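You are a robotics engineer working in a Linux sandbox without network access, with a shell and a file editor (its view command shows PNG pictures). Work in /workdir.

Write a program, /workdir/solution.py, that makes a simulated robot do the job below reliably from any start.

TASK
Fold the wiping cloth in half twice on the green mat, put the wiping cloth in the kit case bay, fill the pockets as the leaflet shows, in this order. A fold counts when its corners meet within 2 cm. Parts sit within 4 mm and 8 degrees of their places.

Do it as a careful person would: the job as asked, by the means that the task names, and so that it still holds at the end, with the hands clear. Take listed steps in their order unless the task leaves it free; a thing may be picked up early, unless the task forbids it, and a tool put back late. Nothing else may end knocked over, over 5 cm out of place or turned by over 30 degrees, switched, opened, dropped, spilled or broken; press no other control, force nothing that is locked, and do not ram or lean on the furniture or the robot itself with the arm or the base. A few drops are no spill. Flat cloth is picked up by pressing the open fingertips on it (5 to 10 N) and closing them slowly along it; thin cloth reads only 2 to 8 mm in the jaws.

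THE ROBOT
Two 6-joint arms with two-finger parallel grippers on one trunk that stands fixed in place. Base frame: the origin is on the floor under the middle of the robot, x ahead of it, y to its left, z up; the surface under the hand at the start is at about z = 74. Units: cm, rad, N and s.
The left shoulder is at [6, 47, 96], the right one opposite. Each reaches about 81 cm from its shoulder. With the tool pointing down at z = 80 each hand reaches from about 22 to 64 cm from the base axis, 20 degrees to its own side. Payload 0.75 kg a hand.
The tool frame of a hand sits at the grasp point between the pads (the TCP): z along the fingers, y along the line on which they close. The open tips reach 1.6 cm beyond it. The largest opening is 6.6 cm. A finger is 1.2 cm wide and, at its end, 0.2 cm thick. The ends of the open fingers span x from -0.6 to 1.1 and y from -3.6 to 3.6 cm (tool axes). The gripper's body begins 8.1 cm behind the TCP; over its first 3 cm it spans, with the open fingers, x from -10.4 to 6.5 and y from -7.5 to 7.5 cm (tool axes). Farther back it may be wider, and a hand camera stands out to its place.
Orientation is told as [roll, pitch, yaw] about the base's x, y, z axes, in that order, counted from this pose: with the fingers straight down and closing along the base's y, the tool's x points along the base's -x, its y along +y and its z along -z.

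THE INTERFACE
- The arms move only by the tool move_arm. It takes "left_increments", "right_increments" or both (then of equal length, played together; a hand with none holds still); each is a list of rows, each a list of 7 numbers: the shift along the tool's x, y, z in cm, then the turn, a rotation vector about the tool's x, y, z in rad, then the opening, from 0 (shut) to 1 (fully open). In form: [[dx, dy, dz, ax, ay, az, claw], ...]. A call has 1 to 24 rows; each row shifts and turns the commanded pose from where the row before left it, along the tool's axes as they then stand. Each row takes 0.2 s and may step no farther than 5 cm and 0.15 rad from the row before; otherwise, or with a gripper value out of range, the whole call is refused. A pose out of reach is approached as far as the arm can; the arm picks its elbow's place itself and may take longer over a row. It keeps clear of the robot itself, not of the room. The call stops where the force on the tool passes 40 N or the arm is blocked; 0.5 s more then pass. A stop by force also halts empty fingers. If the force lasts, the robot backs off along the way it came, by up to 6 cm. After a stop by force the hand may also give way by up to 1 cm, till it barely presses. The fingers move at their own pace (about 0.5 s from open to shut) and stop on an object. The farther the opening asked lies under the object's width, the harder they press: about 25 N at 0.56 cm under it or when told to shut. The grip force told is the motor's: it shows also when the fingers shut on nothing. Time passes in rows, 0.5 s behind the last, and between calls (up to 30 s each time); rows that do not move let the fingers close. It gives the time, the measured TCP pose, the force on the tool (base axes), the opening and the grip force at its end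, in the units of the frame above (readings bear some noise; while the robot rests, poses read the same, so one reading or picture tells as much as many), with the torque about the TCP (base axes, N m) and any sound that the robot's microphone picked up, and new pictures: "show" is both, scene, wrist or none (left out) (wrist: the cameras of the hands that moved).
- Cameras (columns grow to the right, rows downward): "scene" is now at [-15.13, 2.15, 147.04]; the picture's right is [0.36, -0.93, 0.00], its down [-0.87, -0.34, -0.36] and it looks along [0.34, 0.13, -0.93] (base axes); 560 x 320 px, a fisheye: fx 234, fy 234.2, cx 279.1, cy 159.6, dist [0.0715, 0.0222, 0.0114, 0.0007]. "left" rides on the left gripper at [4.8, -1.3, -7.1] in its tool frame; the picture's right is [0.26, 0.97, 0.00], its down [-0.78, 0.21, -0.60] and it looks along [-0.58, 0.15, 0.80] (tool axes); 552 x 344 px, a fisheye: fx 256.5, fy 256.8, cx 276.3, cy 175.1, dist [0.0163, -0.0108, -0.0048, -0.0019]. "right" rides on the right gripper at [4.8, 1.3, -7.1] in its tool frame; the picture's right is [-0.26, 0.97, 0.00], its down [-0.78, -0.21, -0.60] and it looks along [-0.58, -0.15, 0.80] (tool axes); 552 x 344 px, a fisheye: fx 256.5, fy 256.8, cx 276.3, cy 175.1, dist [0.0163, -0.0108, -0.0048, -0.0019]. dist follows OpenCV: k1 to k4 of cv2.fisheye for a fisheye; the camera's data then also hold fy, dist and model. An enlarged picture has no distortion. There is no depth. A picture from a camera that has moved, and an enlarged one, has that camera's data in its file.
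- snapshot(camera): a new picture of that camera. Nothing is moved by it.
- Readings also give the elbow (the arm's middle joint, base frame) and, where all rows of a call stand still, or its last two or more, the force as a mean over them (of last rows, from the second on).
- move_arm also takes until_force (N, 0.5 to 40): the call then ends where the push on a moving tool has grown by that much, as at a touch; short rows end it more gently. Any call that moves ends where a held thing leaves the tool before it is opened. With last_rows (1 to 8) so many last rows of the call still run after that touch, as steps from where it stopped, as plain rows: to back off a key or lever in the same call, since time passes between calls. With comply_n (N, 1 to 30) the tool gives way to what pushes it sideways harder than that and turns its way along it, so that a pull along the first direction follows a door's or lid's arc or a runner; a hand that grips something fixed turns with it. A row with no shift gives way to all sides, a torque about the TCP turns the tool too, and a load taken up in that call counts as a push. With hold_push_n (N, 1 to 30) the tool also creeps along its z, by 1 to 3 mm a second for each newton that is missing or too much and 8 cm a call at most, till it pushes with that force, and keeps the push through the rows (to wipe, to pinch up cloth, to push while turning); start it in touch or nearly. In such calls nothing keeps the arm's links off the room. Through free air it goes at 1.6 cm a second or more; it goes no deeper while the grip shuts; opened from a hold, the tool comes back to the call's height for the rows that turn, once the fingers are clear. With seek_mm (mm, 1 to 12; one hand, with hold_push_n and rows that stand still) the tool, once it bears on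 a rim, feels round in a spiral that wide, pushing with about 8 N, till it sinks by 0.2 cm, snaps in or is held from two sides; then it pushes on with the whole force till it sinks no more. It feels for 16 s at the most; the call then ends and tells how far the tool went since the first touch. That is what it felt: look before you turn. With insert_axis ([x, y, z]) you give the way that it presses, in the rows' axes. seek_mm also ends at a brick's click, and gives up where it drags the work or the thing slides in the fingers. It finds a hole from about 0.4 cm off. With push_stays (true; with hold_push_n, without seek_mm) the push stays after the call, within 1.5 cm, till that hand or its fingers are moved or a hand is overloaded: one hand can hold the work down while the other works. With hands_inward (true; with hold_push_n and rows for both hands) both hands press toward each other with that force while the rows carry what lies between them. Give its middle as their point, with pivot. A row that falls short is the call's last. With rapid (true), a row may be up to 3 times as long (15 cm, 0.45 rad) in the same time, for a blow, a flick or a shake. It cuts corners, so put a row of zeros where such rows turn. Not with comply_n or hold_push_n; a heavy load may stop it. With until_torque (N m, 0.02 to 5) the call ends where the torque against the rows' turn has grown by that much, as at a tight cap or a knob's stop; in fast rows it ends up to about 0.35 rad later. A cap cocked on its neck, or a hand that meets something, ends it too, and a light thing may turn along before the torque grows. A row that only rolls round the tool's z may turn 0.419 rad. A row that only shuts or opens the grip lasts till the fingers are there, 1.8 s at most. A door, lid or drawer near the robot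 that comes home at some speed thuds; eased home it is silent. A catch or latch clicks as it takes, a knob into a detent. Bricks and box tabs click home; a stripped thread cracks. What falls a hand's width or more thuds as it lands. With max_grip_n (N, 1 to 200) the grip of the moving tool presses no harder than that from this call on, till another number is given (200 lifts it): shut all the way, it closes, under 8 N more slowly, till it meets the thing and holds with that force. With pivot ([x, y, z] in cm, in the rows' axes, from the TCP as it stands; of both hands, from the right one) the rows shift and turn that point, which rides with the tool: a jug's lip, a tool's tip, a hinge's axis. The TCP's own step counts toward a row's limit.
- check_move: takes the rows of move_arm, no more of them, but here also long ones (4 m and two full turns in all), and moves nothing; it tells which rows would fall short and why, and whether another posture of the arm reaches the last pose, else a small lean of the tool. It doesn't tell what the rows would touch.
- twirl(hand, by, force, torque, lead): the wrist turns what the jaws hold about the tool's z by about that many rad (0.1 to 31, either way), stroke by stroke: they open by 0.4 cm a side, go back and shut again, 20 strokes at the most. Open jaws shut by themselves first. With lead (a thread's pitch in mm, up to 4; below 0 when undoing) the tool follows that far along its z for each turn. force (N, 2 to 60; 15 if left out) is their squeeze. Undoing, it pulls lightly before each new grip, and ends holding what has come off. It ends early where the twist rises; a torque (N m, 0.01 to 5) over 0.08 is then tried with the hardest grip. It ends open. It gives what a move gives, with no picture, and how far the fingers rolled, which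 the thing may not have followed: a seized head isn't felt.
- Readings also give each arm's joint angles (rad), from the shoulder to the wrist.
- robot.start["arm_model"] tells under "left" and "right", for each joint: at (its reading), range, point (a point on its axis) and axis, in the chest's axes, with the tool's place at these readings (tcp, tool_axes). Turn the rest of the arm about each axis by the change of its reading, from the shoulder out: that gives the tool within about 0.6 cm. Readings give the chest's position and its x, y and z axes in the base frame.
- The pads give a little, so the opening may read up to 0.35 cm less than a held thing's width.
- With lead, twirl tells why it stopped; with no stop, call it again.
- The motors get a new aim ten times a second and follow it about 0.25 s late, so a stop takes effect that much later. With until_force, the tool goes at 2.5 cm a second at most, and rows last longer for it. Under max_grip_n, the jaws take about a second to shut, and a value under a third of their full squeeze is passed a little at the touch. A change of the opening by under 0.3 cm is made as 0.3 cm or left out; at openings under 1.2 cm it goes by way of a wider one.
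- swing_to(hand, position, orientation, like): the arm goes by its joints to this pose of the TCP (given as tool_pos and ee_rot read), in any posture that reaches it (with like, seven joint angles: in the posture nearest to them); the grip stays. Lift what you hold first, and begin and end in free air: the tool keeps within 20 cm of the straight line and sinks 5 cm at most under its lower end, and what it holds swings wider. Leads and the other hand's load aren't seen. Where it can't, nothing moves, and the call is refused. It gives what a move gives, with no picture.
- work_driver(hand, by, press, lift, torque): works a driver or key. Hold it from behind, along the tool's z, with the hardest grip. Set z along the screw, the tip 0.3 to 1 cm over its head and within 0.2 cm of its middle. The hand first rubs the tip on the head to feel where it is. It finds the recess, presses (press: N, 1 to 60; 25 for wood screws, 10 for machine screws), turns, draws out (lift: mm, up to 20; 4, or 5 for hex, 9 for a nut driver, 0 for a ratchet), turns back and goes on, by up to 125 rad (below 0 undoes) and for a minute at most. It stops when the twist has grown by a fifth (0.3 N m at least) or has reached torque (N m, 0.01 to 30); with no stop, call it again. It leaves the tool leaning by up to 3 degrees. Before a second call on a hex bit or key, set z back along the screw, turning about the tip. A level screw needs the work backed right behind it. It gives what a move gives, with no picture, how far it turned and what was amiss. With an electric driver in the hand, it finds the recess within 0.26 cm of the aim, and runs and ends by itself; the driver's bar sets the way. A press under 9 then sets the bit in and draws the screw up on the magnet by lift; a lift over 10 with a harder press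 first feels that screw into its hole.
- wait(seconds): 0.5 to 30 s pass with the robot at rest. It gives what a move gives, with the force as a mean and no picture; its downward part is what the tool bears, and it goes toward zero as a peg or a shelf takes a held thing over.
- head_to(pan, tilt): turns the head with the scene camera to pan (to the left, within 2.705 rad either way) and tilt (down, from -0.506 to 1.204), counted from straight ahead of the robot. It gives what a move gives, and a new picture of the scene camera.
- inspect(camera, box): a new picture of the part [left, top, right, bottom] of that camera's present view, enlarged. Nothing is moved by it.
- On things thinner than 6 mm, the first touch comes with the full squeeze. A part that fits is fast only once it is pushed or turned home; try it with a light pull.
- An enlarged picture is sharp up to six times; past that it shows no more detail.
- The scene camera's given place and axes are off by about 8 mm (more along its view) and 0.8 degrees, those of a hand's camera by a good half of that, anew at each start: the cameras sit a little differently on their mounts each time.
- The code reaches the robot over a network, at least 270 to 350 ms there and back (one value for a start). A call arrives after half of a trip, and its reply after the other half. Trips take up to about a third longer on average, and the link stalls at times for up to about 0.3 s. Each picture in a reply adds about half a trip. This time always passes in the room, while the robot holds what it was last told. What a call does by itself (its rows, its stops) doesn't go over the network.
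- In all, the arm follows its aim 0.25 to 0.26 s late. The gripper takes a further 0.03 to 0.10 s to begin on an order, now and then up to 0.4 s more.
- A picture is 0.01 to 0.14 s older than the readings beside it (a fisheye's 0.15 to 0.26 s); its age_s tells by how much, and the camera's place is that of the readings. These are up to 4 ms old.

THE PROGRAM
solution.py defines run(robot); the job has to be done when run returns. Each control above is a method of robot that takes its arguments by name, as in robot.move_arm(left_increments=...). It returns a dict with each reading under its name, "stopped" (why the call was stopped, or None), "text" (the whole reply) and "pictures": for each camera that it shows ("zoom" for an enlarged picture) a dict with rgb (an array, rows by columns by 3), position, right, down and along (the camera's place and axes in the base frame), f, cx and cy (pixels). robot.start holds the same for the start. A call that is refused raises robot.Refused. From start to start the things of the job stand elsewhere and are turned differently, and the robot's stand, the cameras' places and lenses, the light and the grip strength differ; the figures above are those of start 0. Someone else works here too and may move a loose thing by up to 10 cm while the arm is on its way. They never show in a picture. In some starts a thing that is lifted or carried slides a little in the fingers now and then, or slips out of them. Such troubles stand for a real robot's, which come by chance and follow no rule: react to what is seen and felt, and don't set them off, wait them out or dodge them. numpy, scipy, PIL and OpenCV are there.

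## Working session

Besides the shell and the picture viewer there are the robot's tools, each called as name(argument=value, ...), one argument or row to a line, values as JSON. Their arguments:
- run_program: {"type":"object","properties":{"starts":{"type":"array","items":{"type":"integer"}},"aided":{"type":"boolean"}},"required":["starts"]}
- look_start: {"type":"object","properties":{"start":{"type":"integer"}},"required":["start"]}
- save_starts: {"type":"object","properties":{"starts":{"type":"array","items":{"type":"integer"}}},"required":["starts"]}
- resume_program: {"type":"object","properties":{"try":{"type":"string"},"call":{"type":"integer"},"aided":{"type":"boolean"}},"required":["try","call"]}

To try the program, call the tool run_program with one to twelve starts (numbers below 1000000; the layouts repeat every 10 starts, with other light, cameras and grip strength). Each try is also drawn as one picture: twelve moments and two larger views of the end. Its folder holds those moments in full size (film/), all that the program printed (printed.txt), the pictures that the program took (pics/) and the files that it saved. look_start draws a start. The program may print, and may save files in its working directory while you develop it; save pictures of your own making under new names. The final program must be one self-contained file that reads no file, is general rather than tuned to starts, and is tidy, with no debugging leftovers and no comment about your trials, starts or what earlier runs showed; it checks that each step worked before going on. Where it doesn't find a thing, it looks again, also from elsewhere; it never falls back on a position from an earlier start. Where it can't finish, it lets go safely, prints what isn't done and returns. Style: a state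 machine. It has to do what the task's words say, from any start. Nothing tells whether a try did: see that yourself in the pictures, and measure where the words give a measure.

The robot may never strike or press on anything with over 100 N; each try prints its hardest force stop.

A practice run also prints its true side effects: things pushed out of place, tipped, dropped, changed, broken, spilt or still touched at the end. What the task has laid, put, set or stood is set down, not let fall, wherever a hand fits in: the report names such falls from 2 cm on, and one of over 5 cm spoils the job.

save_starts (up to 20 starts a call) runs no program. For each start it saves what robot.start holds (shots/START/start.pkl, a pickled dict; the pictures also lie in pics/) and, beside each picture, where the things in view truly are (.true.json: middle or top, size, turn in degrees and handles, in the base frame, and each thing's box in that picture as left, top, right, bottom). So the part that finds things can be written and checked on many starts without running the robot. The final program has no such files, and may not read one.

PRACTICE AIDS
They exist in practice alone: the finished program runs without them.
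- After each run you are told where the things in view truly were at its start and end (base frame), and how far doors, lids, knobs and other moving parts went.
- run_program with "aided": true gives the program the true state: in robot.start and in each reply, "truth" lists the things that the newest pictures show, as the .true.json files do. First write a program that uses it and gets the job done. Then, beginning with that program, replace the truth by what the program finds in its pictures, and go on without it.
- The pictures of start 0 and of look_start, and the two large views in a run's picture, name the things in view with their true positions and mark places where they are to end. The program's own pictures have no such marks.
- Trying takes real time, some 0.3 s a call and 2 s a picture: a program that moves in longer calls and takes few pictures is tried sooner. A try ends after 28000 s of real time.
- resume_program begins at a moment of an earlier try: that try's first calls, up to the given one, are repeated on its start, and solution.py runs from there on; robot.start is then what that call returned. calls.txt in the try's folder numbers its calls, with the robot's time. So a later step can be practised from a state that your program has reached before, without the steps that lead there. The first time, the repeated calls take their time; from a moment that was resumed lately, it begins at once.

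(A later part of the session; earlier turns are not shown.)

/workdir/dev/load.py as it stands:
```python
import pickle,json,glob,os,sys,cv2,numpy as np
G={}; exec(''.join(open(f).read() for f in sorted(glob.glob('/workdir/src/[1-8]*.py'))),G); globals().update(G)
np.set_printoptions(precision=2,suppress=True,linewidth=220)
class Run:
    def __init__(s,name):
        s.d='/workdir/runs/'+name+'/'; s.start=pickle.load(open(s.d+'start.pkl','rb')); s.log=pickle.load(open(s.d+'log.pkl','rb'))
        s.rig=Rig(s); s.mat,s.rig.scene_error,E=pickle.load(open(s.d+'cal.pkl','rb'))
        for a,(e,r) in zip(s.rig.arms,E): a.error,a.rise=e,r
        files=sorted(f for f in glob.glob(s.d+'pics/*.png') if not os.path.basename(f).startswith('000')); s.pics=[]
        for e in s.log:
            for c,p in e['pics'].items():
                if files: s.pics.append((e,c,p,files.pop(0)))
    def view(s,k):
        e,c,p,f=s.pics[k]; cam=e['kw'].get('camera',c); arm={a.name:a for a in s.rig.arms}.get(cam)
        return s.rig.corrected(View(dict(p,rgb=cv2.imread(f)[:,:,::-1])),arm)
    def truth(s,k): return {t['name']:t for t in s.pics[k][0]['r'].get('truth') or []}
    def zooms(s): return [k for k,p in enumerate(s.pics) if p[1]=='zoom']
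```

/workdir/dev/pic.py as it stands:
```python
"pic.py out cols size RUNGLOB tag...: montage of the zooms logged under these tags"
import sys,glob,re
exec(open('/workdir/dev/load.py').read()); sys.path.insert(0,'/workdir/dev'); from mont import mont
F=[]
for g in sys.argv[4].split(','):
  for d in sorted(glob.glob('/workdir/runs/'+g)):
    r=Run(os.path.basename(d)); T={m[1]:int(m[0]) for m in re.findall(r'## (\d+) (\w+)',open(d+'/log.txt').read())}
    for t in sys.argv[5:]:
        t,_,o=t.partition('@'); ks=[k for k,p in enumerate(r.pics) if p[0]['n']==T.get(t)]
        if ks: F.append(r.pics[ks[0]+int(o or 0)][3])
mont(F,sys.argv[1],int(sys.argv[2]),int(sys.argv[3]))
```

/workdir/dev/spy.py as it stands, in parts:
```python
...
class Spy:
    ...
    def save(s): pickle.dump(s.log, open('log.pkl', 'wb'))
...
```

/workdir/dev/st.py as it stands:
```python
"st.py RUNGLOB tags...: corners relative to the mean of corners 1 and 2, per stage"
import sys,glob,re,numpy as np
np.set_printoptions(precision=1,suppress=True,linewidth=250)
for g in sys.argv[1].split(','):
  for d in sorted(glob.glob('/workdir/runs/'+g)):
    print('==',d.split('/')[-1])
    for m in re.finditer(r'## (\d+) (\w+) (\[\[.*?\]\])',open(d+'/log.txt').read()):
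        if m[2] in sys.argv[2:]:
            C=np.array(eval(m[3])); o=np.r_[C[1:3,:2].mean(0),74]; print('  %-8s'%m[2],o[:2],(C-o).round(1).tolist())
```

run_program(
  starts=[1,12,23,30,45,56,67,78,89,94,101,112],
  aided=true,
)

```text
start 1: the program ran to its end; ended at 240 s after 120 calls; force stops 0; side effects: none; picture: runs/033_start1/film.png
truly, at the start (base frame, cm): wiping cloth middle [48.6, -0.1, 74.1], its own corners [[30.6, 15.3, 74.1], [33.2, -16.9, 74.1], [65.5, -14.9, 74.1], [62.9, 17.3, 74.1]], 100% lying open; green mat top [48.5, 0.0, 74.0], turned -90.0 degrees; kit case bay top [41.4, -34.6, 74.4], turned -110.0 degrees; kit case middle [46.9, -36.6, 76.0], turned -110.0 degrees; air duster can middle [58.2, 45.7, 78.8], turned 67.0 degrees; swab tube middle [27.6, 26.1, 78.2], turned 11.0 degrees; solvent bottle middle [38.5, 38.1, 78.2], turned -166.0 degrees; grease stick middle [49.1, 36.4, 77.7], turned -159.0 degrees; wipes box middle [48.0, 29.0, 76.9], turned 17.0 degrees; ferrule cleaner middle [68.4, 27.1, 78.0], turned -70.0 degrees; eye loupe middle [55.3, 38.1, 76.5], turned -148.0 degrees; dust cap pot middle [63.0, 27.1, 76.5], turned -57.0 degrees
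truly, at the end (base frame, cm): wiping cloth middle [40.1, -37.8, 74.9], its own corners [[36.7, -26.1, 74.5], [34.7, -30.2, 75.3], [35.1, -29.9, 74.8], [34.4, -28.3, 74.5]], 29% lying open; green mat top [48.5, 0.0, 74.0], turned -90.0 degrees; kit case bay top [41.4, -34.6, 74.4], turned -110.0 degrees; kit case middle [46.9, -36.6, 76.0], turned -110.0 degrees; air duster can middle [58.2, 45.7, 78.8], turned 67.0 degrees; swab tube middle [27.6, 26.1, 78.2], turned 11.0 degrees; solvent bottle middle [38.5, 38.1, 78.2], turned -166.0 degrees; grease stick middle [49.1, 36.4, 77.7], turned -159.0 degrees; wipes box middle [48.0, 29.0, 76.9], turned 17.0 degrees; ferrule cleaner middle [68.4, 27.1, 78.0], turned -70.0 degrees; eye loupe middle [55.3, 38.1, 76.5], turned -148.0 degrees; dust cap pot middle [63.0, 27.1, 76.5], turned -57.0 degrees; black coax jumper middle [34.1, -59.0, 74.3]; black coax plug middle [42.7, -56.6, 74.7], turned 86.0 degrees; black coax plug middle [42.7, -61.4, 74.7], turned 85.0 degrees; yellow coax plug middle [50.3, -56.6, 74.7], turned -93.0 degrees

start 12: the program ran to its end; ended at 246 s after 120 calls; force stops 0; side effects: none; picture: runs/033_start12/film.png
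truly, at the start (base frame, cm): wiping cloth middle [46.5, 2.5, 74.1], its own corners [[28.0, 17.2, 74.1], [31.8, -14.9, 74.1], [63.9, -11.6, 74.1], [60.1, 20.4, 74.1]], 100% lying open; green mat top [48.5, 0.0, 74.0], turned -90.0 degrees; kit case bay top [45.9, -32.7, 74.4], turned -87.0 degrees; kit case middle [51.8, -32.4, 76.0], turned -87.0 degrees; air duster can middle [33.8, 42.9, 78.8], turned 108.0 degrees; swab tube middle [44.9, 26.8, 78.2], turned 20.0 degrees; solvent bottle middle [50.8, 31.5, 78.2], turned 27.0 degrees; grease stick middle [67.6, 42.3, 77.7], turned 81.0 degrees; wipes box middle [47.7, 41.4, 76.9], turned -134.0 degrees; ferrule cleaner middle [68.7, 27.5, 78.0], turned 110.0 degrees; eye loupe middle [54.2, 44.1, 76.5], turned -32.0 degrees; dust cap pot middle [31.1, 31.9, 76.5], turned -146.0 degrees
truly, at the end (base frame, cm): wiping cloth middle [47.1, -36.5, 75.2], its own corners [[54.3, -24.3, 75.0], [54.4, -41.2, 75.3], [38.0, -26.8, 74.7], [37.0, -26.5, 74.6]], 33% lying open; green mat top [48.5, 0.0, 74.0], turned -90.0 degrees; kit case bay top [45.9, -32.7, 74.4], turned -87.0 degrees; kit case middle [51.8, -32.4, 76.0], turned -87.0 degrees; air duster can middle [33.8, 42.9, 78.8], turned 108.0 degrees; swab tube middle [44.9, 26.8, 78.2], turned 20.0 degrees; solvent bottle middle [50.8, 31.5, 78.2], turned 27.0 degrees; grease stick middle [67.6, 42.3, 77.7], turned 81.0 degrees; wipes box middle [47.7, 41.4, 76.9], turned -134.0 degrees; ferrule cleaner middle [68.7, 27.5, 78.0], turned 110.0 degrees; eye loupe middle [54.2, 44.1, 76.5], turned -32.0 degrees; dust cap pot middle [31.1, 31.9, 76.5], turned -146.0 degrees; black coax jumper middle [34.1, -59.0, 74.3]; black coax plug middle [42.7, -56.6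, 74.7], turned 86.0 degrees; black coax plug middle [42.7, -61.4, 74.7], turned 85.0 degrees; yellow coax plug middle [50.3, -56.6, 74.7], turned -93.0 degrees

start 23: the program ran to its end; ended at 235 s after 120 calls; force stops 0; side effects: none; picture: runs/033_start23/film.png
truly, at the start (base frame, cm): wiping cloth middle [39.8, 6.1, 74.1], its own corners [[24.3, 23.9, 74.1], [22.4, -8.4, 74.1], [54.5, -10.9, 74.1], [56.5, 21.3, 74.1]], 100% lying open; green mat top [43.5, 5.0, 74.0], turned -90.0 degrees; kit case bay top [40.2, -36.2, 74.4], turned -89.0 degrees; kit case middle [46.1, -36.2, 76.0], turned -89.0 degrees; air duster can middle [51.9, 37.9, 78.8], turned -20.0 degrees; swab tube middle [30.0, 34.2, 78.2], turned 108.0 degrees; solvent bottle middle [65.4, 30.3, 78.2], turned 106.0 degrees; grease stick middle [59.5, 32.1, 77.7], turned -95.0 degrees; wipes box middle [35.9, 50.6, 76.9], turned -119.0 degrees; ferrule cleaner middle [23.8, 36.1, 78.0], turned 35.0 degrees; eye loupe middle [42.4, 40.3, 76.5], turned 45.0 degrees; dust cap pot middle [68.0, 43.3, 76.5], turned 7.0 degrees
truly, at the end (base frame, cm): wiping cloth middle [42.0, -40.0, 74.9], its own corners [[38.8, -27.6, 74.5], [33.3, -36.8, 74.8], [32.6, -34.5, 74.7], [32.1, -34.1, 74.5]], 32% lying open; green mat top [43.5, 5.0, 74.0], turned -90.0 degrees; kit case bay top [40.2, -36.2, 74.4], turned -89.0 degrees; kit case middle [46.1, -36.2, 76.0], turned -89.0 degrees; air duster can middle [51.9, 37.9, 78.8], turned -20.0 degrees; swab tube middle [30.0, 34.2, 78.2], turned 108.0 degrees; solvent bottle middle [65.4, 30.3, 78.2], turned 106.0 degrees; grease stick middle [59.5, 32.1, 77.7], turned -95.0 degrees; wipes box middle [35.9,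 50.6, 76.9], turned -119.0 degrees; ferrule cleaner middle [23.8, 36.1, 78.0], turned 35.0 degrees; eye loupe middle [42.4, 40.3, 76.5], turned 45.0 degrees; dust cap pot middle [68.0, 43.3, 76.5], turned 7.0 degrees; black coax jumper middle [29.1, -54.0, 74.3]; black coax plug middle [37.7, -56.4, 74.7], turned 85.0 degrees; black coax plug middle [37.7, -51.6, 74.7], turned 86.0 degrees; yellow coax plug middle [45.3, -56.4, 74.7], turned -91.0 degrees

start 30: the program ran to its end; ended at 133 s after 65 calls; force stops 0; side effects: kit cloth is still touched; picture: runs/033_start30/film.png
truly, at the start (base frame, cm): wiping cloth middle [48.6, 9.9, 74.1], its own corners [[30.6, 25.3, 74.1], [33.3, -6.9, 74.1], [65.5, -4.9, 74.1], [62.9, 27.3, 74.1]], 100% lying open; green mat top [48.5, 10.0, 74.0], turned -90.0 degrees; kit case bay top [52.5, -25.8, 74.4], turned 86.0 degrees; kit case middle [46.6, -25.3, 76.0], turned 86.0 degrees; air duster can middle [72.6, 31.2, 78.8], turned -16.0 degrees; swab tube middle [32.3, 37.9, 78.2], turned -21.0 degrees; solvent bottle middle [58.7, 54.7, 78.2], turned -72.0 degrees; grease stick middle [49.1, 57.6, 77.7], turned 135.0 degrees; wipes box middle [37.7, 56.0, 76.9], turned -66.0 degrees; ferrule cleaner middle [59.5, 42.1, 78.0], turned 2.0 degrees; eye loupe middle [31.7, 58.3, 76.5], turned 137.0 degrees; dust cap pot middle [51.2, 33.6, 76.5], turned 147.0 degrees
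truly, at the end (base frame, cm): wiping cloth middle [43.0, 6.4, 77.0], its own corners [[30.2, 0.3, 74.1], [49.5, 0.0, 83.8], [49.4, -0.2, 83.9], [34.6, -1.4, 74.1]], 31% lying open; green mat top [48.5, 10.0, 74.0], turned -90.0 degrees; kit case bay top [52.5, -25.8, 74.4], turned 86.0 degrees; kit case middle [46.6, -25.3, 76.0], turned 86.0 degrees; air duster can middle [72.6, 31.2, 78.8], turned -16.0 degrees; swab tube middle [32.3, 37.9, 78.2], turned -21.0 degrees; solvent bottle middle [58.7, 54.7, 78.2], turned -72.0 degrees; grease stick middle [49.1, 57.6, 77.7], turned 135.0 degrees; wipes box middle [37.7, 56.0, 76.9], turned -66.0 degrees; ferrule cleaner middle [59.5, 42.1, 78.0], turned 2.0 degrees; eye loupe middle [31.7, 58.3, 76.5], turned 137.0 degrees; dust cap pot middle [51.2, 33.6, 76.5], turned 147.0 degrees; leaflet middle [77.6, -9.1, 87.3], turned -85.0 degrees

    rig.move({arm: [tipped(tip, across(arm, [tip], ahead, side, facing))
                                ~~~~~~^^^^^^^^^^^^^^^^^^^^^^^^^^^^^^^^^
  File "solution.py", line 566, in across
    return tilt(inward, arm.lean_for([tip + UP * height for tip in tips for height in (0, 5)], R, inward, least)) @ R
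                        ~~~~~~~~~~~~^^^^^^^^^^^^^^^^^^^^^^^^^^^^^^^^^^^^^^^^^^^^^^^^^^^^^^^^^^^^^^^^^^^^^^^^^^^^
  File "solution.py", line 224, in lean_for
    raise Trouble(f"the {self.name} hand cannot reach {np.round(tips[0])}")
<run_path>.Trouble: the left hand cannot reach [55.  3. 84.]

start 45: the program ran to its end; ended at 241 s after 121 calls; force stops 0; side effects: none; picture: runs/033_start45/film.png
truly, at the start (base frame, cm): wiping cloth middle [51.0, 3.8, 74.1], its own corners [[34.1, 20.3, 74.1], [34.7, -12.0, 74.1], [67.0, -12.1, 74.1], [66.5, 20.2, 74.1]], 100% lying open; green mat top [48.5, 0.0, 74.0], turned -90.0 degrees; kit case bay top [45.5, -30.7, 74.4], turned -175.0 degrees; kit case middle [46.0, -36.6, 76.0], turned -175.0 degrees; air duster can middle [63.5, 35.5, 78.8], turned 47.0 degrees; swab tube middle [46.2, 27.2, 78.2], turned -122.0 degrees; solvent bottle middle [68.9, 28.1, 78.2], turned 156.0 degrees; grease stick middle [70.5, 36.6, 77.7], turned -84.0 degrees; wipes box middle [50.7, 36.4, 76.9], turned 174.0 degrees; ferrule cleaner middle [32.8, 40.3, 78.0], turned -67.0 degrees; eye loupe middle [73.7, 21.3, 76.5], turned -116.0 degrees; dust cap pot middle [35.2, 29.7, 76.5], turned 148.0 degrees
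truly, at the end (base frame, cm): wiping cloth middle [41.8, 3.5, 74.7], its own corners [[38.4, 13.6, 74.1], [47.8, 3.1, 75.0], [28.8, 1.3, 74.1], [28.4, 0.0, 74.1]], 37% lying open; green mat top [48.5, 0.0, 74.0], turned -90.0 degrees; kit case bay top [45.1, -31.9, 74.4], turned -175.0 degrees; kit case middle [45.7, -37.7, 76.0], turned -175.0 degrees; air duster can middle [63.5, 35.5, 78.8], turned 47.0 degrees; swab tube middle [46.2, 27.2, 78.2], turned -122.0 degrees; solvent bottle middle [68.9, 28.1, 78.2], turned 156.0 degrees; grease stick middle [70.5, 36.6, 77.7], turned -84.0 degrees; wipes box middle [50.7, 36.4, 76.9], turned 174.0 degrees; ferrule cleaner middle [32.8, 40.3, 78.0], turned -67.0 degrees; eye loupe middle [73.7, 21.3, 76.5], turned -116.0 degrees; dust cap pot middle [35.2, 29.7, 76.5], turned 148.0 degrees; black coax jumper middle [34.1, -59.0, 74.3]; black coax plug middle [42.7, -56.6, 74.7], turned 86.0 degrees; yellow coax plug middle [50.3, -56.6, 74.7], turned -93.0 degrees; yellow coax plug middle [50.3, -61.4, 74.7], turned -91.0 degrees

start 56: the program ran to its end; ended at 247 s after 122 calls; force stops 0; side effects: yellow jumper b was pushed out of place; yellow jumper a was pushed out of place; black jumper b was pushed out of place; black jumper a was pushed out of place; black jumper was pushed out of place; yellow jumper was pushed out of place; picture: runs/033_start56/film.png
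truly, at the start (base frame, cm): wiping cloth middle [43.2, 8.7, 74.1], its own corners [[24.7, 23.4, 74.1], [28.5, -8.7, 74.1], [60.6, -5.4, 74.1], [56.8, 26.6, 74.1]], 100% lying open; green mat top [43.5, 5.0, 74.0], turned -90.0 degrees; kit case bay top [38.0, -32.7, 74.4], turned -91.0 degrees; kit case middle [43.9, -32.8, 76.0], turned -91.0 degrees; air duster can middle [29.5, 54.3, 78.8], turned -9.0 degrees; swab tube middle [46.1, 38.1, 78.2], turned -157.0 degrees; solvent bottle middle [63.3, 42.7, 78.2], turned -18.0 degrees; grease stick middle [50.5, 29.3, 77.7], turned -138.0 degrees; wipes box middle [54.1, 36.0, 76.9], turned -44.0 degrees; ferrule cleaner middle [27.6, 43.0, 78.0], turned -79.0 degrees; eye loupe middle [36.3, 33.0, 76.5], turned 168.0 degrees; dust cap pot middle [27.9, 32.9, 76.5], turned 120.0 degrees; leaflet middle [72.6, -17.7, 87.3], turned -90.0 degrees
truly, at the end (base frame, cm): wiping cloth middle [37.8, -37.6, 76.9], its own corners [[33.6, -31.6, 74.1], [42.9, -37.7, 77.0], [27.9, -37.3, 74.1], [28.5, -41.3, 74.1]], 22% lying open; green mat top [43.5, 5.0, 74.0], turned -90.0 degrees; kit case bay top [45.5, -48.6, 74.4], turned -85.0 degrees; kit case middle [51.4, -48.1, 76.0], turned -85.0 degrees; air duster can middle [29.5, 54.3, 78.8], turned -9.0 degrees; swab tube middle [46.1, 38.1, 78.2], turned -157.0 degrees; solvent bottle middle [63.3, 42.7, 78.2], turned -18.0 degrees; grease stick middle [50.5, 29.3, 77.7], turned -138.0 degrees; wipes box middle [54.1, 36.0, 76.9], turned -44.0 degrees; ferrule cleaner middle [27.6, 43.0, 78.0], turned -79.0 degrees; eye loupe middle [36.3, 33.0, 76.5], turned 168.0 degrees; dust cap pot middle [27.9, 32.9, 76.5], turned 120.0 degrees; black coax jumper middle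 [33.5, -62.2, 74.3]; black coax plug middle [41.1, -63.9, 74.7], turned 87.0 degrees; black coax plug middle [42.7, -62.5, 74.7], turned -87.0 degrees; yellow coax plug middle [48.3, -62.9, 74.7], turned 97.0 degrees

start 67: the program ran to its end; ended at 245 s after 121 calls; force stops 2, the hardest at 51 N; side effects: black jumper a was pushed out of place; black jumper b was pushed out of place; yellow jumper b was pushed out of place; picture: runs/033_start67/film.png
truly, at the start (base frame, cm): wiping cloth middle [43.6, 4.9, 74.1], its own corners [[25.6, 20.3, 74.1], [28.3, -11.9, 74.1], [60.5, -9.9, 74.1], [57.9, 22.3, 74.1]], 100% lying open; green mat top [43.5, 5.0, 74.0], turned -90.0 degrees; kit case bay top [32.6, -28.9, 74.4], turned -83.0 degrees; kit case middle [38.4, -28.1, 76.0], turned -83.0 degrees; air duster can middle [67.7, 31.7, 78.8], turned 178.0 degrees; swab tube middle [55.0, 39.2, 78.2], turned 94.0 degrees; solvent bottle middle [62.0, 41.6, 78.2], turned -97.0 degrees; grease stick middle [45.6, 43.5, 77.7], turned -135.0 degrees; wipes box middle [23.9, 32.2, 76.9], turned 119.0 degrees; ferrule cleaner middle [22.7, 38.9, 78.0], turned 66.0 degrees; eye loupe middle [36.2, 40.8, 76.5], turned 111.0 degrees; dust cap pot middle [40.4, 29.4, 76.5], turned 153.0 degrees
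truly, at the end (base frame, cm): wiping cloth middle [33.0, -30.2, 75.8], its own corners [[29.6, -18.3, 74.3], [24.9, -28.6, 74.4], [22.9, -28.1, 74.2], [22.8, -26.9, 74.1]], 26% lying open; green mat top [43.5, 5.0, 74.0], turned -90.0 degrees; kit case bay top [39.6, -45.5, 74.4], turned -66.0 degrees; kit case middle [45.0, -43.1, 76.0], turned -66.0 degrees; air duster can middle [67.7, 31.7, 78.8], turned 178.0 degrees; swab tube middle [55.0, 39.2, 78.2], turned 94.0 degrees; solvent bottle middle [62.0, 41.6, 78.2], turned -97.0 degrees; grease stick middle [45.6, 43.5, 77.7], turned -135.0 degrees; wipes box middle [23.9, 32.2, 76.9], turned 119.0 degrees; ferrule cleaner middle [22.7, 38.9, 78.0], turned 66.0 degrees; eye loupe middle [36.2, 40.8, 76.5], turned 111.0 degrees; dust cap pot middle [40.4, 29.4, 76.5], turned 153.0 degrees; black coax jumper middle [33.1, -60.4, 74.4]; black coax plug middle [40.6, -61.3, 74.7], turned 105.0 degrees; yellow coax plug middle [46.9, -58.9, 74.7], turned 101.0 degrees; aerial board middle [35.0, -80.0, 76.1], turned -90.0 degrees

start 78: the program ran to its end; ended at 243 s after 122 calls; force stops 1, the hardest at 43 N; side effects: yellow jumper b was pushed out of place; black jumper b was pushed out of place; black jumper a was pushed out of place; yellow jumper a was pushed out of place; black jumper was pushed out of place; picture: runs/033_start78/film.png
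truly, at the start (base frame, cm): wiping cloth middle [48.6, -0.1, 74.1], its own corners [[30.6, 15.3, 74.1], [33.2, -16.9, 74.1], [65.5, -14.9, 74.1], [62.9, 17.3, 74.1]], 100% lying open; green mat top [48.5, 0.0, 74.0], turned -90.0 degrees; kit case bay top [41.8, -32.9, 74.4], turned -96.0 degrees; kit case middle [47.6, -33.5, 76.0], turned -96.0 degrees; air duster can middle [44.8, 29.6, 78.8], turned 157.0 degrees; swab tube middle [57.2, 37.9, 78.2], turned 38.0 degrees; solvent bottle middle [71.9, 23.8, 78.2], turned -29.0 degrees; grease stick middle [65.0, 27.0, 77.7], turned -102.0 degrees; wipes box middle [45.1, 46.9, 76.9], turned 16.0 degrees; ferrule cleaner middle [29.2, 33.0, 78.0], turned -178.0 degrees; eye loupe middle [36.5, 38.9, 76.5], turned -155.0 degrees; dust cap pot middle [30.0, 27.2, 76.5], turned 41.0 degrees
truly, at the end (base frame, cm): wiping cloth middle [41.7, -35.6, 75.7], its own corners [[45.3, -26.4, 74.1], [37.0, -41.6, 74.6], [31.3, -29.5, 74.3], [30.6, -29.6, 74.1]], 29% lying open; green mat top [48.5, 0.0, 74.0], turned -90.0 degrees; kit case bay top [45.9, -52.9, 74.4], turned -68.0 degrees; kit case middle [51.3, -50.7, 76.0], turned -68.0 degrees; air duster can middle [44.8, 29.6, 78.8], turned 157.0 degrees; swab tube middle [57.2, 37.9, 78.2], turned 38.0 degrees; solvent bottle middle [71.9, 23.8, 78.2], turned -29.0 degrees; grease stick middle [65.0, 27.0, 77.7], turned -102.0 degrees; wipes box middle [45.1, 46.9, 76.9], turned 16.0 degrees; ferrule cleaner middle [29.2, 33.0, 78.0], turned -178.0 degrees; eye loupe middle [36.5, 38.9, 76.5], turned -155.0 degrees; dust cap pot middle [30.0, 27.2, 76.5], turned 41.0 degrees; black coax jumper middle [38.5, -67.6, 74.4]; black coax plug middle [45.9,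 -68.9, 74.9], turned 95.0 degrees; yellow coax plug middle [53.0, -66.4, 74.7], turned -80.0 degrees; blue coax plug middle [55.2, -68.6, 74.7], turned 178.0 degrees

start 89: the program ran to its end; ended at 234 s after 120 calls; force stops 0; side effects: none; picture: runs/033_start89/film.png
truly, at the start (base frame, cm): wiping cloth middle [44.6, -0.9, 74.1], its own corners [[30.2, 17.8, 74.1], [26.3, -14.3, 74.1], [58.3, -18.8, 74.1], [62.2, 13.3, 74.1]], 100% lying open; green mat top [48.5, 0.0, 74.0], turned -90.0 degrees; kit case bay top [42.6, -38.0, 74.4], turned -76.0 degrees; kit case middle [48.4, -36.5, 76.0], turned -76.0 degrees; air duster can middle [40.0, 27.9, 78.8], turned 179.0 degrees; swab tube middle [34.0, 39.7, 78.2], turned -139.0 degrees; solvent bottle middle [31.2, 33.3, 78.2], turned 16.0 degrees; grease stick middle [50.8, 37.9, 77.7], turned -91.0 degrees; wipes box middle [58.6, 46.1, 76.9], turned -178.0 degrees; ferrule cleaner middle [54.2, 30.2, 78.0], turned -49.0 degrees; eye loupe middle [75.5, 21.2, 76.5], turned -29.0 degrees; dust cap pot middle [40.5, 35.8, 76.5], turned -48.0 degrees
truly, at the end (base frame, cm): wiping cloth middle [43.6, -38.2, 75.0], its own corners [[34.7, -28.9, 75.0], [36.8, -31.9, 74.9], [36.2, -32.0, 75.9], [32.7, -38.6, 76.7]], 33% lying open; green mat top [48.5, 0.0, 74.0], turned -90.0 degrees; kit case bay top [42.6, -38.0, 74.4], turned -76.0 degrees; kit case middle [48.4, -36.5, 76.0], turned -76.0 degrees; air duster can middle [40.0, 27.9, 78.8], turned 179.0 degrees; swab tube middle [34.0, 39.7, 78.2], turned -139.0 degrees; solvent bottle middle [31.2, 33.3, 78.2], turned 16.0 degrees; grease stick middle [50.8, 37.9, 77.7], turned -91.0 degrees; wipes box middle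 [58.6, 46.1, 76.9], turned -178.0 degrees; ferrule cleaner middle [54.2, 30.2, 78.0], turned -49.0 degrees; eye loupe middle [75.5, 21.2, 76.5], turned -29.0 degrees; dust cap pot middle [40.5, 35.8, 76.5], turned -48.0 degrees; black coax jumper middle [34.1, -59.0, 74.3]; black coax plug middle [42.7, -56.6, 74.7], turned 86.0 degrees; black coax plug middle [42.7, -61.4, 74.7], turned 85.0 degrees; yellow coax plug middle [50.3, -56.6, 74.7], turned -93.0 degrees

start 94: the program ran to its end; ended at 242 s after 120 calls; force stops 0; side effects: none; picture: runs/033_start94/film.png
truly, at the start (base frame, cm): wiping cloth middle [47.5, 5.6, 74.1], its own corners [[28.6, 19.7, 74.1], [33.4, -12.2, 74.1], [65.4, -8.0, 74.4], [60.6, 23.9, 74.1]], 100% lying open; green mat top [43.5, 5.0, 74.0], turned -90.0 degrees; kit case bay top [45.4, -33.8, 74.4], turned 98.0 degrees; kit case middle [39.5, -34.6, 76.0], turned 98.0 degrees; air duster can middle [30.9, 41.7, 78.8], turned 116.0 degrees; swab tube middle [68.8, 23.4, 78.2], turned -51.0 degrees; solvent bottle middle [59.4, 37.6, 78.2], turned 132.0 degrees; grease stick middle [23.5, 36.2, 77.7], turned 58.0 degrees; wipes box middle [29.0, 33.7, 76.9], turned -107.0 degrees; ferrule cleaner middle [35.6, 28.7, 78.0], turned -95.0 degrees; eye loupe middle [44.8, 30.7, 76.5], turned 34.0 degrees; dust cap pot middle [52.9, 41.4, 76.5], turned 78.0 degrees
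truly, at the end (base frame, cm): wiping cloth middle [45.9, -36.4, 74.9], its own corners [[39.2, -26.5, 74.5], [40.5, -28.9, 74.7], [38.7, -28.9, 74.6], [35.9, -30.9, 74.8]], 30% lying open; green mat top [43.5, 5.0, 74.0], turned -90.0 degrees; kit case bay top [45.4, -33.8, 74.4], turned 98.0 degrees; kit case middle [39.6, -34.6, 76.0], turned 98.0 degrees; air duster can middle [30.9, 41.7, 78.8], turned 116.0 degrees; swab tube middle [68.8, 23.4, 78.2], turned -51.0 degrees; solvent bottle middle [59.4, 37.6, 78.2], turned 132.0 degrees; grease stick middle [23.5, 36.2, 77.7], turned 58.0 degrees; wipes box middle [29.0, 33.7, 76.9], turned -107.0 degrees; ferrule cleaner middle [35.6, 28.7, 78.0], turned -95.0 degrees; eye loupe middle [44.8, 30.7, 76.5], turned 34.0 degrees; dust cap pot middle [52.9, 41.4, 76.5], turned 78.0 degrees; black coax jumper middle [29.1, -54.0, 74.3]; black coax plug middle [37.7, -56.4, 74.7], turned 85.0 degrees; black coax plug middle [37.7, -51.6, 74.7], turned 86.0 degrees; yellow coax plug middle [45.3, -56.4, 74.7], turned -91.0 degrees

start 101: the program ran to its end; ended at 239 s after 120 calls; force stops 0; side effects: none; picture: runs/033_start101/film.png
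truly, at the start (base frame, cm): wiping cloth middle [48.6, -0.1, 74.1], its own corners [[30.6, 15.3, 74.1], [33.2, -16.9, 74.1], [65.5, -14.9, 74.1], [62.9, 17.3, 74.1]], 100% lying open; green mat top [48.5, 0.0, 74.0], turned -90.0 degrees; kit case bay top [41.4, -34.6, 74.4], turned -110.0 degrees; kit case middle [46.9, -36.6, 76.0], turned -110.0 degrees; air duster can middle [58.2, 45.7, 78.8], turned 67.0 degrees; swab tube middle [27.6, 26.1, 78.2], turned 11.0 degrees; solvent bottle middle [38.5, 38.1, 78.2], turned -166.0 degrees; grease stick middle [49.1, 36.4, 77.7], turned -159.0 degrees; wipes box middle [48.0, 29.0, 76.9], turned 17.0 degrees; ferrule cleaner middle [68.4, 27.1, 78.0], turned -70.0 degrees; eye loupe middle [55.3, 38.1, 76.5], turned -148.0 degrees; dust cap pot middle [63.0, 27.1, 76.5], turned -57.0 degrees
truly, at the end (base frame, cm): wiping cloth middle [40.4, -39.0, 75.0], its own corners [[37.2, -27.2, 74.5], [36.1, -30.5, 74.9], [36.7, -29.5, 74.8], [33.1, -30.7, 74.6]], 29% lying open; green mat top [48.5, 0.0, 74.0], turned -90.0 degrees; kit case bay top [41.4, -34.6, 74.4], turned -110.0 degrees; kit case middle [46.9, -36.6, 76.0], turned -110.0 degrees; air duster can middle [58.2, 45.7, 78.8], turned 67.0 degrees; swab tube middle [27.6, 26.1, 78.2], turned 11.0 degrees; solvent bottle middle [38.5, 38.1, 78.2], turned -166.0 degrees; grease stick middle [49.1, 36.4, 77.7], turned -159.0 degrees; wipes box middle [48.0, 29.0, 76.9], turned 17.0 degrees; ferrule cleaner middle [68.4, 27.1, 78.0], turned -70.0 degrees; eye loupe middle [55.3, 38.1, 76.5], turned -148.0 degrees; dust cap pot middle [63.0, 27.1, 76.5], turned -57.0 degrees; black coax jumper middle [34.1, -59.0, 74.3]; black coax plug middle [42.7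, -56.6, 74.7], turned 86.0 degrees; black coax plug middle [42.7, -61.4, 74.7], turned 85.0 degrees; yellow coax plug middle [50.3, -56.6, 74.7], turned -93.0 degrees

start 112: the program ran to its end; ended at 55 s after 30 calls; force stops 0; side effects: kit cloth is still touched; picture: runs/033_start112/film.png
truly, at the start (base frame, cm): wiping cloth middle [46.5, 2.5, 74.1], its own corners [[28.0, 17.2, 74.1], [31.8, -14.9, 74.1], [63.9, -11.7, 74.1], [60.1, 20.4, 74.1]], 100% lying open; green mat top [48.5, 0.0, 74.0], turned -90.0 degrees; kit case bay top [45.9, -32.8, 74.4], turned -87.0 degrees; kit case middle [51.8, -32.4, 76.0], turned -87.0 degrees; air duster can middle [33.8, 42.9, 78.8], turned 108.0 degrees; swab tube middle [44.9, 26.8, 78.2], turned 20.0 degrees; solvent bottle middle [50.8, 31.5, 78.2], turned 27.0 degrees; grease stick middle [67.7, 42.3, 77.7], turned 81.0 degrees; wipes box middle [47.7, 41.3, 76.9], turned -134.0 degrees; ferrule cleaner middle [68.7, 27.5, 78.0], turned 110.0 degrees; eye loupe middle [54.2, 44.1, 76.5], turned -32.0 degrees; dust cap pot middle [31.2, 31.9, 76.5], turned -146.0 degrees
truly, at the end (base frame, cm): wiping cloth middle [46.2, 4.4, 74.6], its own corners [[30.1, 19.2, 74.1], [32.7, -13.1, 74.1], [64.4, -7.9, 74.1], [55.0, 23.1, 74.1]], 94% lying open; green mat top [48.5, 0.0, 74.0], turned -90.0 degrees; kit case bay top [45.9, -32.8, 74.4], turned -87.0 degrees; kit case middle [51.8, -32.4, 76.0], turned -87.0 degrees; air duster can middle [33.8, 42.9, 78.8], turned 108.0 degrees; swab tube middle [44.9, 26.8, 78.2], turned 20.0 degrees; solvent bottle middle [50.8, 31.5, 78.2], turned 27.0 degrees; wipes box middle [47.7, 41.3, 76.9], turned -134.0 degrees; ferrule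 cleaner middle [68.7, 27.5, 78.0], turned 110.0 degrees; eye loupe middle [54.2, 44.1, 76.5], turned -32.0 degrees; dust cap pot middle [31.2, 31.9, 76.5], turned -146.0 degrees; leaflet middle [81.1, -18.3, 87.3], turned -93.0 degrees
```

```bash
cd /workdir && python3 dev/pic.py view/a.png 7 270 '033_*t1,033_*t12,033_*t23,033_*t45,033_*t56,033_*t94,033_*t89' turned lift2 hang2 up2 laid2 fold2 twisted; python3 dev/st.py '033_*t1,033_*t12,033_*t23,033_*t45,033_*t94,033_*t89' turned lift2 hang2 up2 fold2 | cut -c1-150; grep -hE "^(down|under|shut|depth)" runs/033_*/log.txt | cut -c1-70 | paste - - - -
```

```text
== 033_start1
  turned   [27.6 -5.7] [[32.2, 0.1, 0.1], [0.4, -0.0, 0.1], [-0.4, 0.1, 0.2], [31.2, -0.1, 0.3]]
  lift2    [31.2 -5.2] [[28.4, -0.2, 0.1], [-0.1, 0.1, 4.4], [0.1, -0.1, 4.1], [27.4, -0.4, 0.3]]
  hang2    [30.8 -6.2] [[-0.8, 0.2, 0.3], [-0.1, 0.1, 31.7], [0.1, -0.1, 31.5], [-0.4, -0.2, 2.2]]
  up2      [49.  -6.3] [[-20.5, 0.4, 0.1], [-0.0, 0.1, 9.2], [0.1, -0.1, 8.9], [-17.7, -1.1, 0.1]]
  fold2    [30.  -6.9] [[-4.3, 1.4, 0.1], [-0.4, -0.1, 0.6], [0.4, 0.1, 0.6], [-1.7, -0.4, 0.1]]
== 033_start12
  turned   [28.2 -6.3] [[31.9, 1.4, 0.1], [0.4, 0.1, 0.1], [-0.4, -0.1, 0.1], [30.9, 1.3, 0.3]]
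  lift2    [29.7 -4.9] [[30.2, 0.3, 0.1], [-1.8, 0.6, 0.1], [1.8, -0.6, 5.4], [29.2, 0.1, 0.3]]
  hang2    [30.7  5. ] [[2.0, 2.9, 0.1], [0.0, 10.1, 19.4], [0.0, -10.1, 33.6], [-2.0, -9.0, 2.2]]
  up2      [46.7  4.3] [[-15.0, 5.0, 0.1], [-2.8, 9.8, 1.4], [2.8, -9.8, 13.6], [-16.5, -9.5, 0.1]]
  fold2    [36.5  4.6] [[-5.0, 4.7, 0.1], [6.1, 9.3, 0.8], [-6.2, -9.3, 0.4], [-6.3, -9.9, 0.1]]
== 033_start23
  turned   [27.1 -2.8] [[32.6, -1.8, 0.1], [0.6, 0.4, 0.1], [-0.5, -0.4, 0.2], [31.4, -2.0, 0.2]]
  lift2    [30.7 -3. ] [[29.2, -1.2, 0.1], [0.0, 0.1, 3.7], [0.0, -0.2, 4.3], [27.8, -1.8, 0.2]]
  hang2    [31.7 -3.9] [[1.8, 4.2, 0.1], [0.1, 0.1, 31.4], [-0.1, -0.1, 32.2], [-0.3, -1.0, 2.8]]
  up2      [49.8 -4.4] [[-16.4, 5.0, 0.1], [0.0, 0.1, 8.6], [-0.0, -0.2, 9.3], [-17.5, -1.7, 0.1]]
  fold2    [30.8 -5.7] [[-7.6, 7.0, 0.1], [1.1, 0.3, 0.6], [-1.1, -0.3, 0.3], [-1.1, -0.4, 0.1]]
== 033_start45
  turned   [26.9 -5. ] [[32.2, 0.5, 0.1], [0.3, 0.2, 0.1], [-0.4, -0.2, 0.2], [31.4, 0.1, 0.2]]
  lift2    [28.6 -3.4] [[30.2, -0.2, 0.1], [-1.7, 1.2, 0.1], [1.7, -1.2, 3.9], [29.4, -0.6, 0.2]]
  hang2    [29.1  1.8] [[1.2, 4.8, 0.1], [-1.2, 7.2, 22.7], [1.2, -7.2, 31.8], [1.2, -7.8, 3.2]]
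  up2      [47.   1.8] [[-16.6, 6.2, 0.1], [-1.8, 7.2, 0.5], [1.8, -7.2, 9.5], [-15.6, -9.8, 0.1]]
  fold2    [34.9  1.2] [[-5.2, 7.6, 0.1], [4.9, 8.2, 1.2], [-4.9, -8.2, 0.1], [-4.2, -9.4, 0.1]]
== 033_start94
  turned   [26.5 -4.2] [[32.5, 0.2, 0.1], [0.6, 0.5, 0.1], [-0.6, -0.5, 0.2], [31.2, 0.2, 0.2]]
  lift2    [30.2 -3.9] [[28.2, -0.2, 0.1], [0.1, 0.9, 5.0], [-0.1, -0.9, 4.2], [26.8, -0.4, 0.2]]
  hang2    [30.7 -4.2] [[0.1, 0.8, 0.9], [0.1, 0.8, 32.8], [-0.1, -0.8, 32.0], [-0.6, -1.5, 3.3]]
  up2      [49.1 -4.4] [[-20.1, 1.7, 0.1], [0.1, 0.8, 10.8], [-0.1, -0.8, 9.8], [-15.2, -2.7, 0.5]]
  fold2    [30.3 -1.9] [[-1.6, -0.7, 0.1], [0.7, 0.2, 0.4], [-0.7, -0.2, 0.3], [3.3, -5.2, 0.5]]
== 033_start89
  turned   [27.1 -4.2] [[31.9, -1.2, 0.1], [0.3, 0.2, 0.1], [-0.3, -0.2, 0.3], [31.2, -1.2, 0.3]]
  lift2    [31.2 -3.6] [[27.6, -1.8, 0.1], [-0.1, 0.1, 3.8], [0.1, -0.1, 5.7], [27.0, -1.9, 0.3]]
  hang2    [30.1 -4.6] [[-2.2, 1.0, 0.7], [-0.1, 0.1, 31.3], [0.1, -0.1, 33.2], [2.4, -3.0, 5.3]]
  up2      [48.9 -4.7] [[-21.0, 1.6, 0.1], [-0.1, 0.2, 8.9], [0.1, -0.1, 10.8], [-11.4, -2.4, 0.1]]
  fold2    [28.2 -1.9] [[-3.6, -0.6, 0.2], [0.6, 0.2, 0.7], [-0.6, -0.2, 2.4], [6.8, -5.3, 0.1]]
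depth [np.float64(3.8), np.float64(3.7)] slid [ 0.6 -0.4]	down [-1.18  0.02 74.37] [-4.4 -3.5  5.8]	under [ 2.37 -0.89 74.39]	shut [ 2.77  0.03 74.52] 0.41
depth [np.float64(3.2), np.float64(3.1)] slid [ 0.9 -0.7]	down [-1.3   0.05 74.23] [-3.4 -4.4  6.2]	under [ 2.7  -0.25 74.25]	shut [ 3.01  0.19 74.54] 0.61
depth [np.float64(3.4), np.float64(3.1)] slid [ 0.4 -0.4]	down [-1.38 -0.02 74.24] [-8.  -5.5  5.9]	under [ 1.61 -0.75 74.31]	shut [ 2.32 -0.28 74.26] 0.68
depth [np.float64(4.0), np.float64(3.8)] slid [ 2.1 -0.9]	down [-1.33  0.03 74.46] [-5.3 -3.8  5.2]	under [ 2.72 -0.09 74.6 ]	shut [ 2.84  0.24 74.5 ] 0.64
depth [np.float64(3.7), np.float64(3.9)] slid [ 0.6 -0.3]	depth [np.float64(3.5), np.float64(3.1)] slid [ 0.9 -0.1]	down [-9.33 -0.02 85.88] [-3.1 -2.2  1. ]	under [-8.22 -0.34 85.53]
shut [-7.56 -0.22 85.53] 0.0	depth [np.float64(4.0), np.float64(3.8)] slid [ 0.3 -0.4]	down [-1.37 -0.27 74.31] [-4.3 -6.6  7.5]	under [ 2.19 -0.72 74.31]
shut [ 2.77 -0.61 74.34] 0.63	depth [np.float64(3.9), np.float64(4.2)] slid [ 1.1 -1. ]	down [-1.43  0.01 74.18] [-5.4 -6.8  6.8]	under [ 2.41 -0.63 74.2 ]
shut [ 2.99  0.1  74.21] 0.66	depth [np.float64(2.9), np.float64(3.1)] slid [ 0.5 -0.4]	down [-1.38 -0.14 74.41] [-10.7  -6.7   5.8]	under [ 2.28 -0.68 74.41]
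shut [ 3.52  0.04 74.79] 0.29	depth [np.float64(3.7), np.float64(4.2)] slid [ 1.  -0.7]	down [-1.49 -0.19 74.3 ] [-5.4 -4.1  7.6]	under [ 1.08 -0.99 74.35]
shut [ 2.65 -0.52 75.11] 0.21	depth [np.float64(4.4), np.float64(3.7)] slid [ 1.1 -0.6]	down [-1.42 -0.19 74.08] [-6.8 -4.8  7.5]	under [ 0.72 -1.32 74.14]
shut [ 2.58 -0.41 74.83] 0.32			
```

View /workdir/view/a.png

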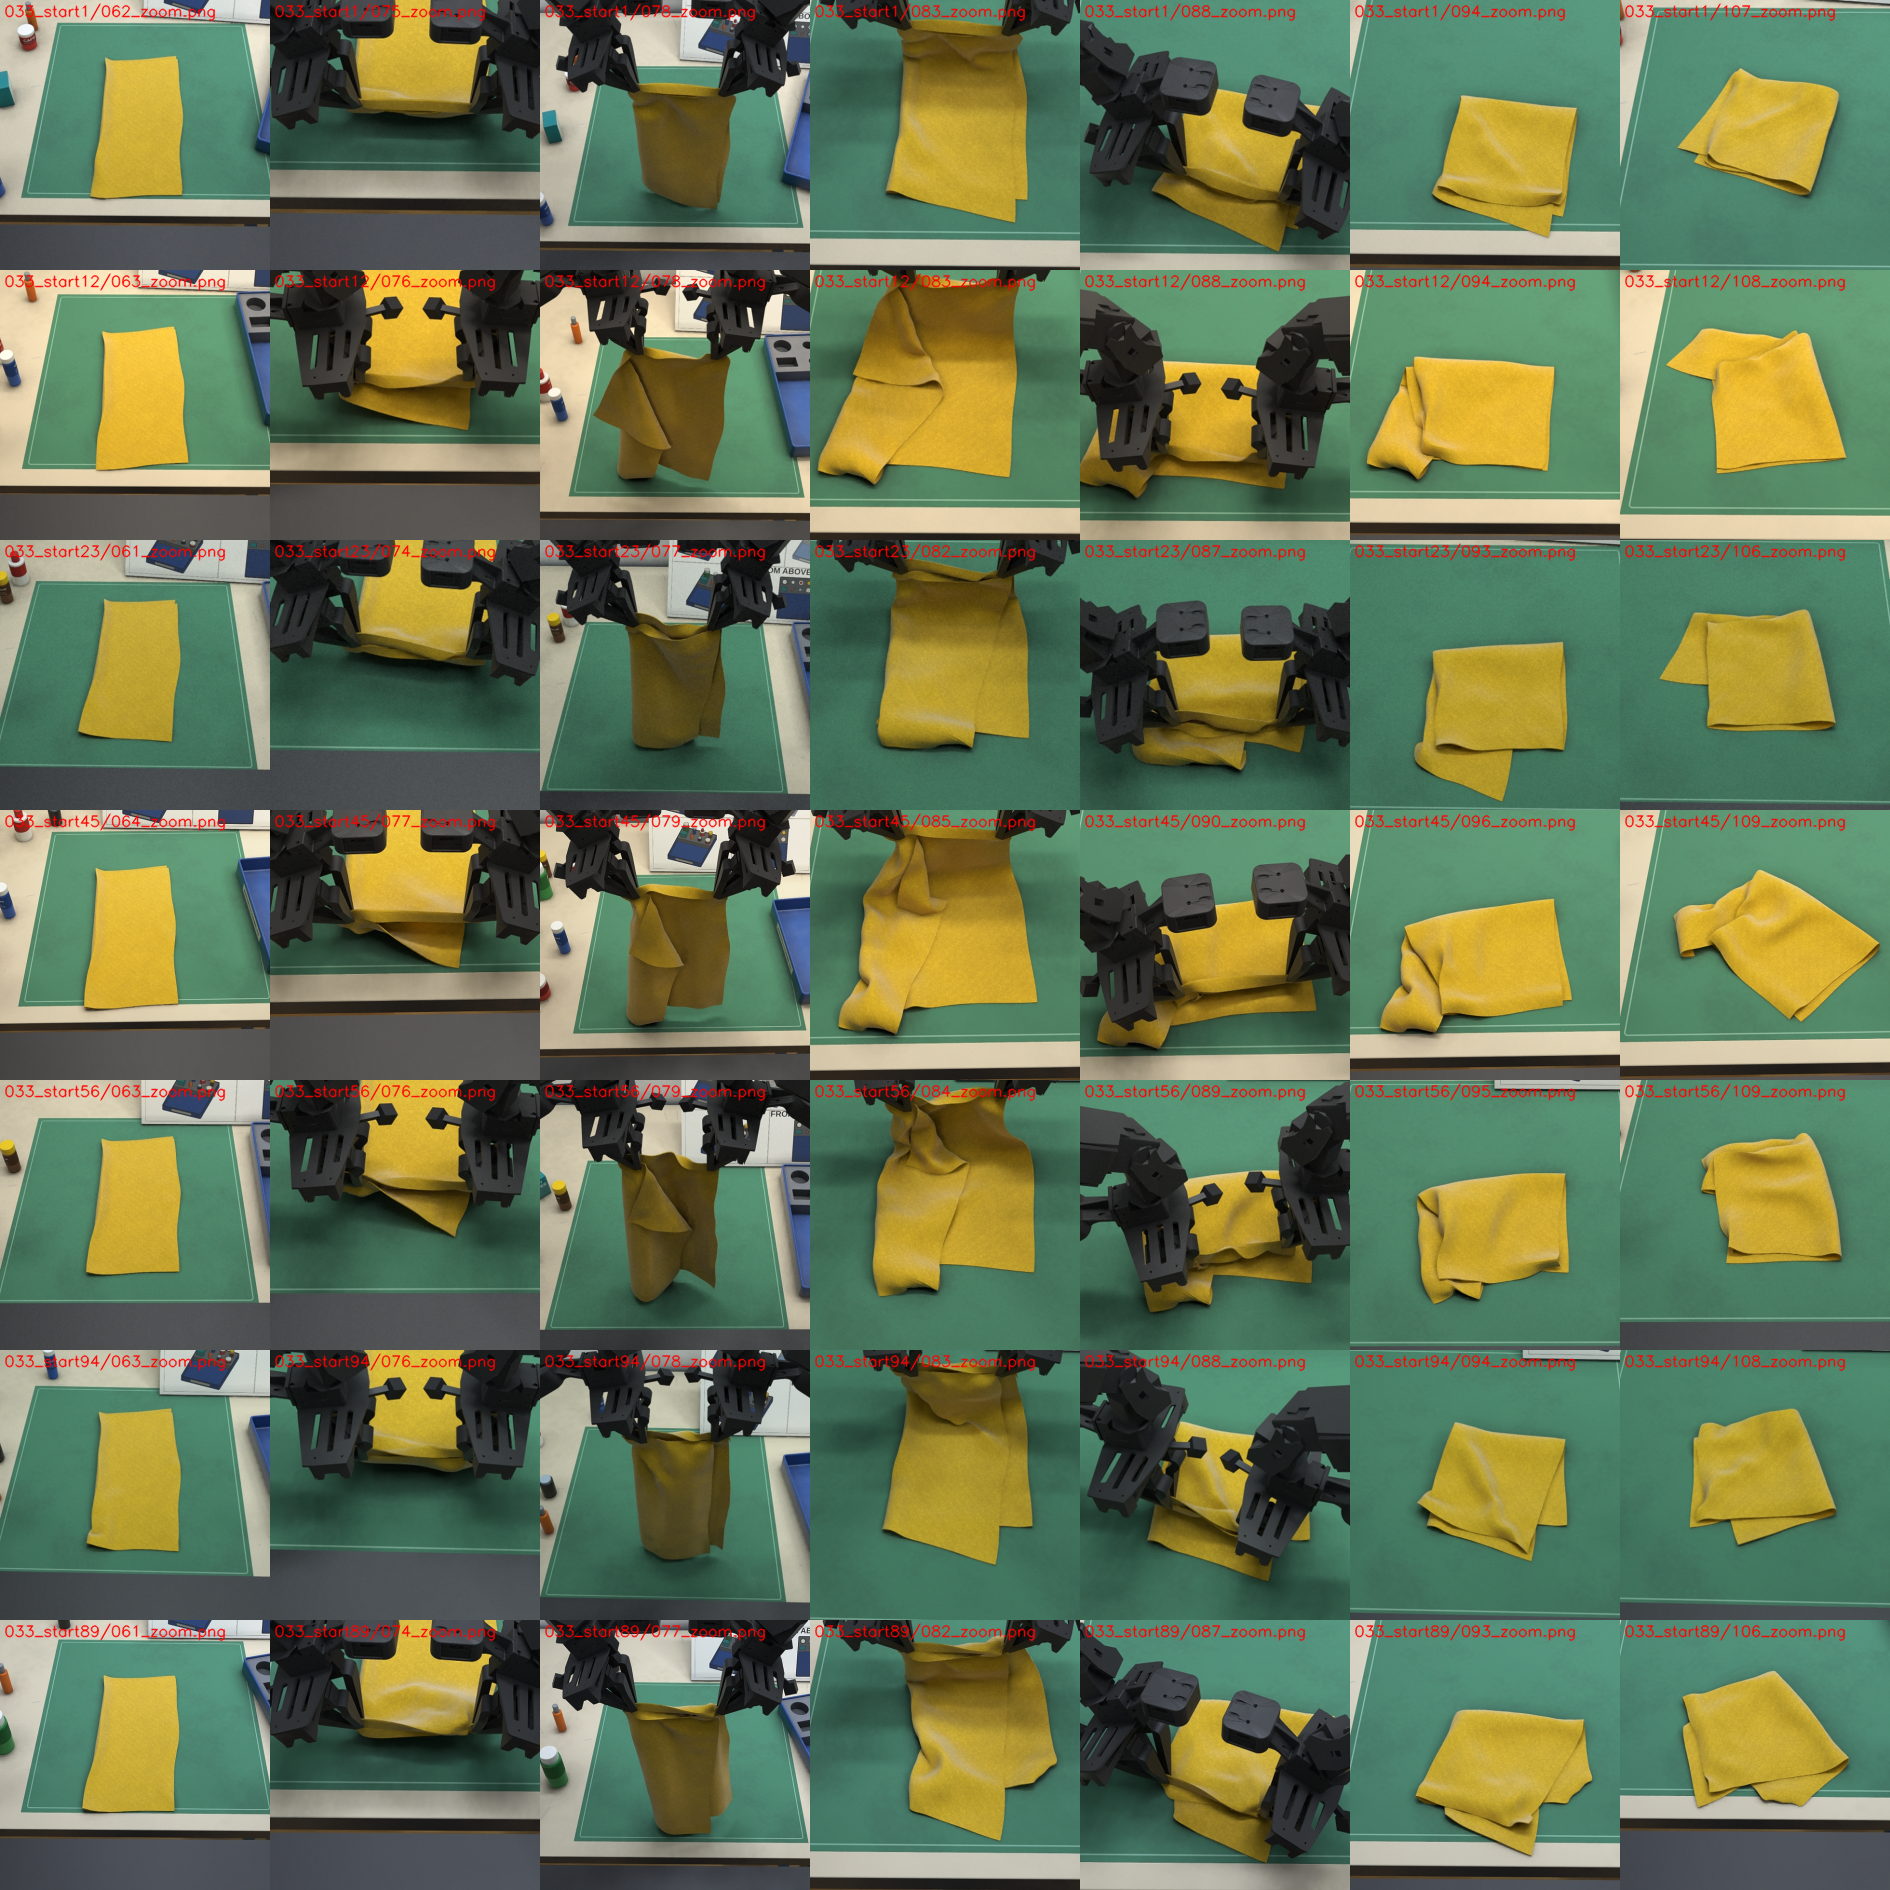

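```bash
cd /workdir && python3 - <<'E'
from PIL import Image
import numpy as np
L=[('031_start690',93),('031_start656',91),('031_start611',90),('031_start600',92),('033_start1',94),('033_start89',93)]
W=Image.new('RGB',(1800,1500))
for k,(d,n) in enumerate(L):
    im=Image.open(f'runs/{d}/pics/{n:03d}_zoom.png').convert('RGB'); a=np.asarray(im).astype(int)
    m=(a[...,0]>a[...,2]+60)&(a[...,0]>a[...,1]); ys,xs=np.nonzero(m); x0,x1,y1=xs.min()-10,xs.max()+10,ys.max()+10
    w=x1-x0; c=im.crop((x0,y1-int(w*5/9),x1,y1)).resize((900,500),Image.LANCZOS); W.paste(c,(900*(k%2),500*(k//2)))
W.save('view/a.png')
E
```

```text
(no output)
```

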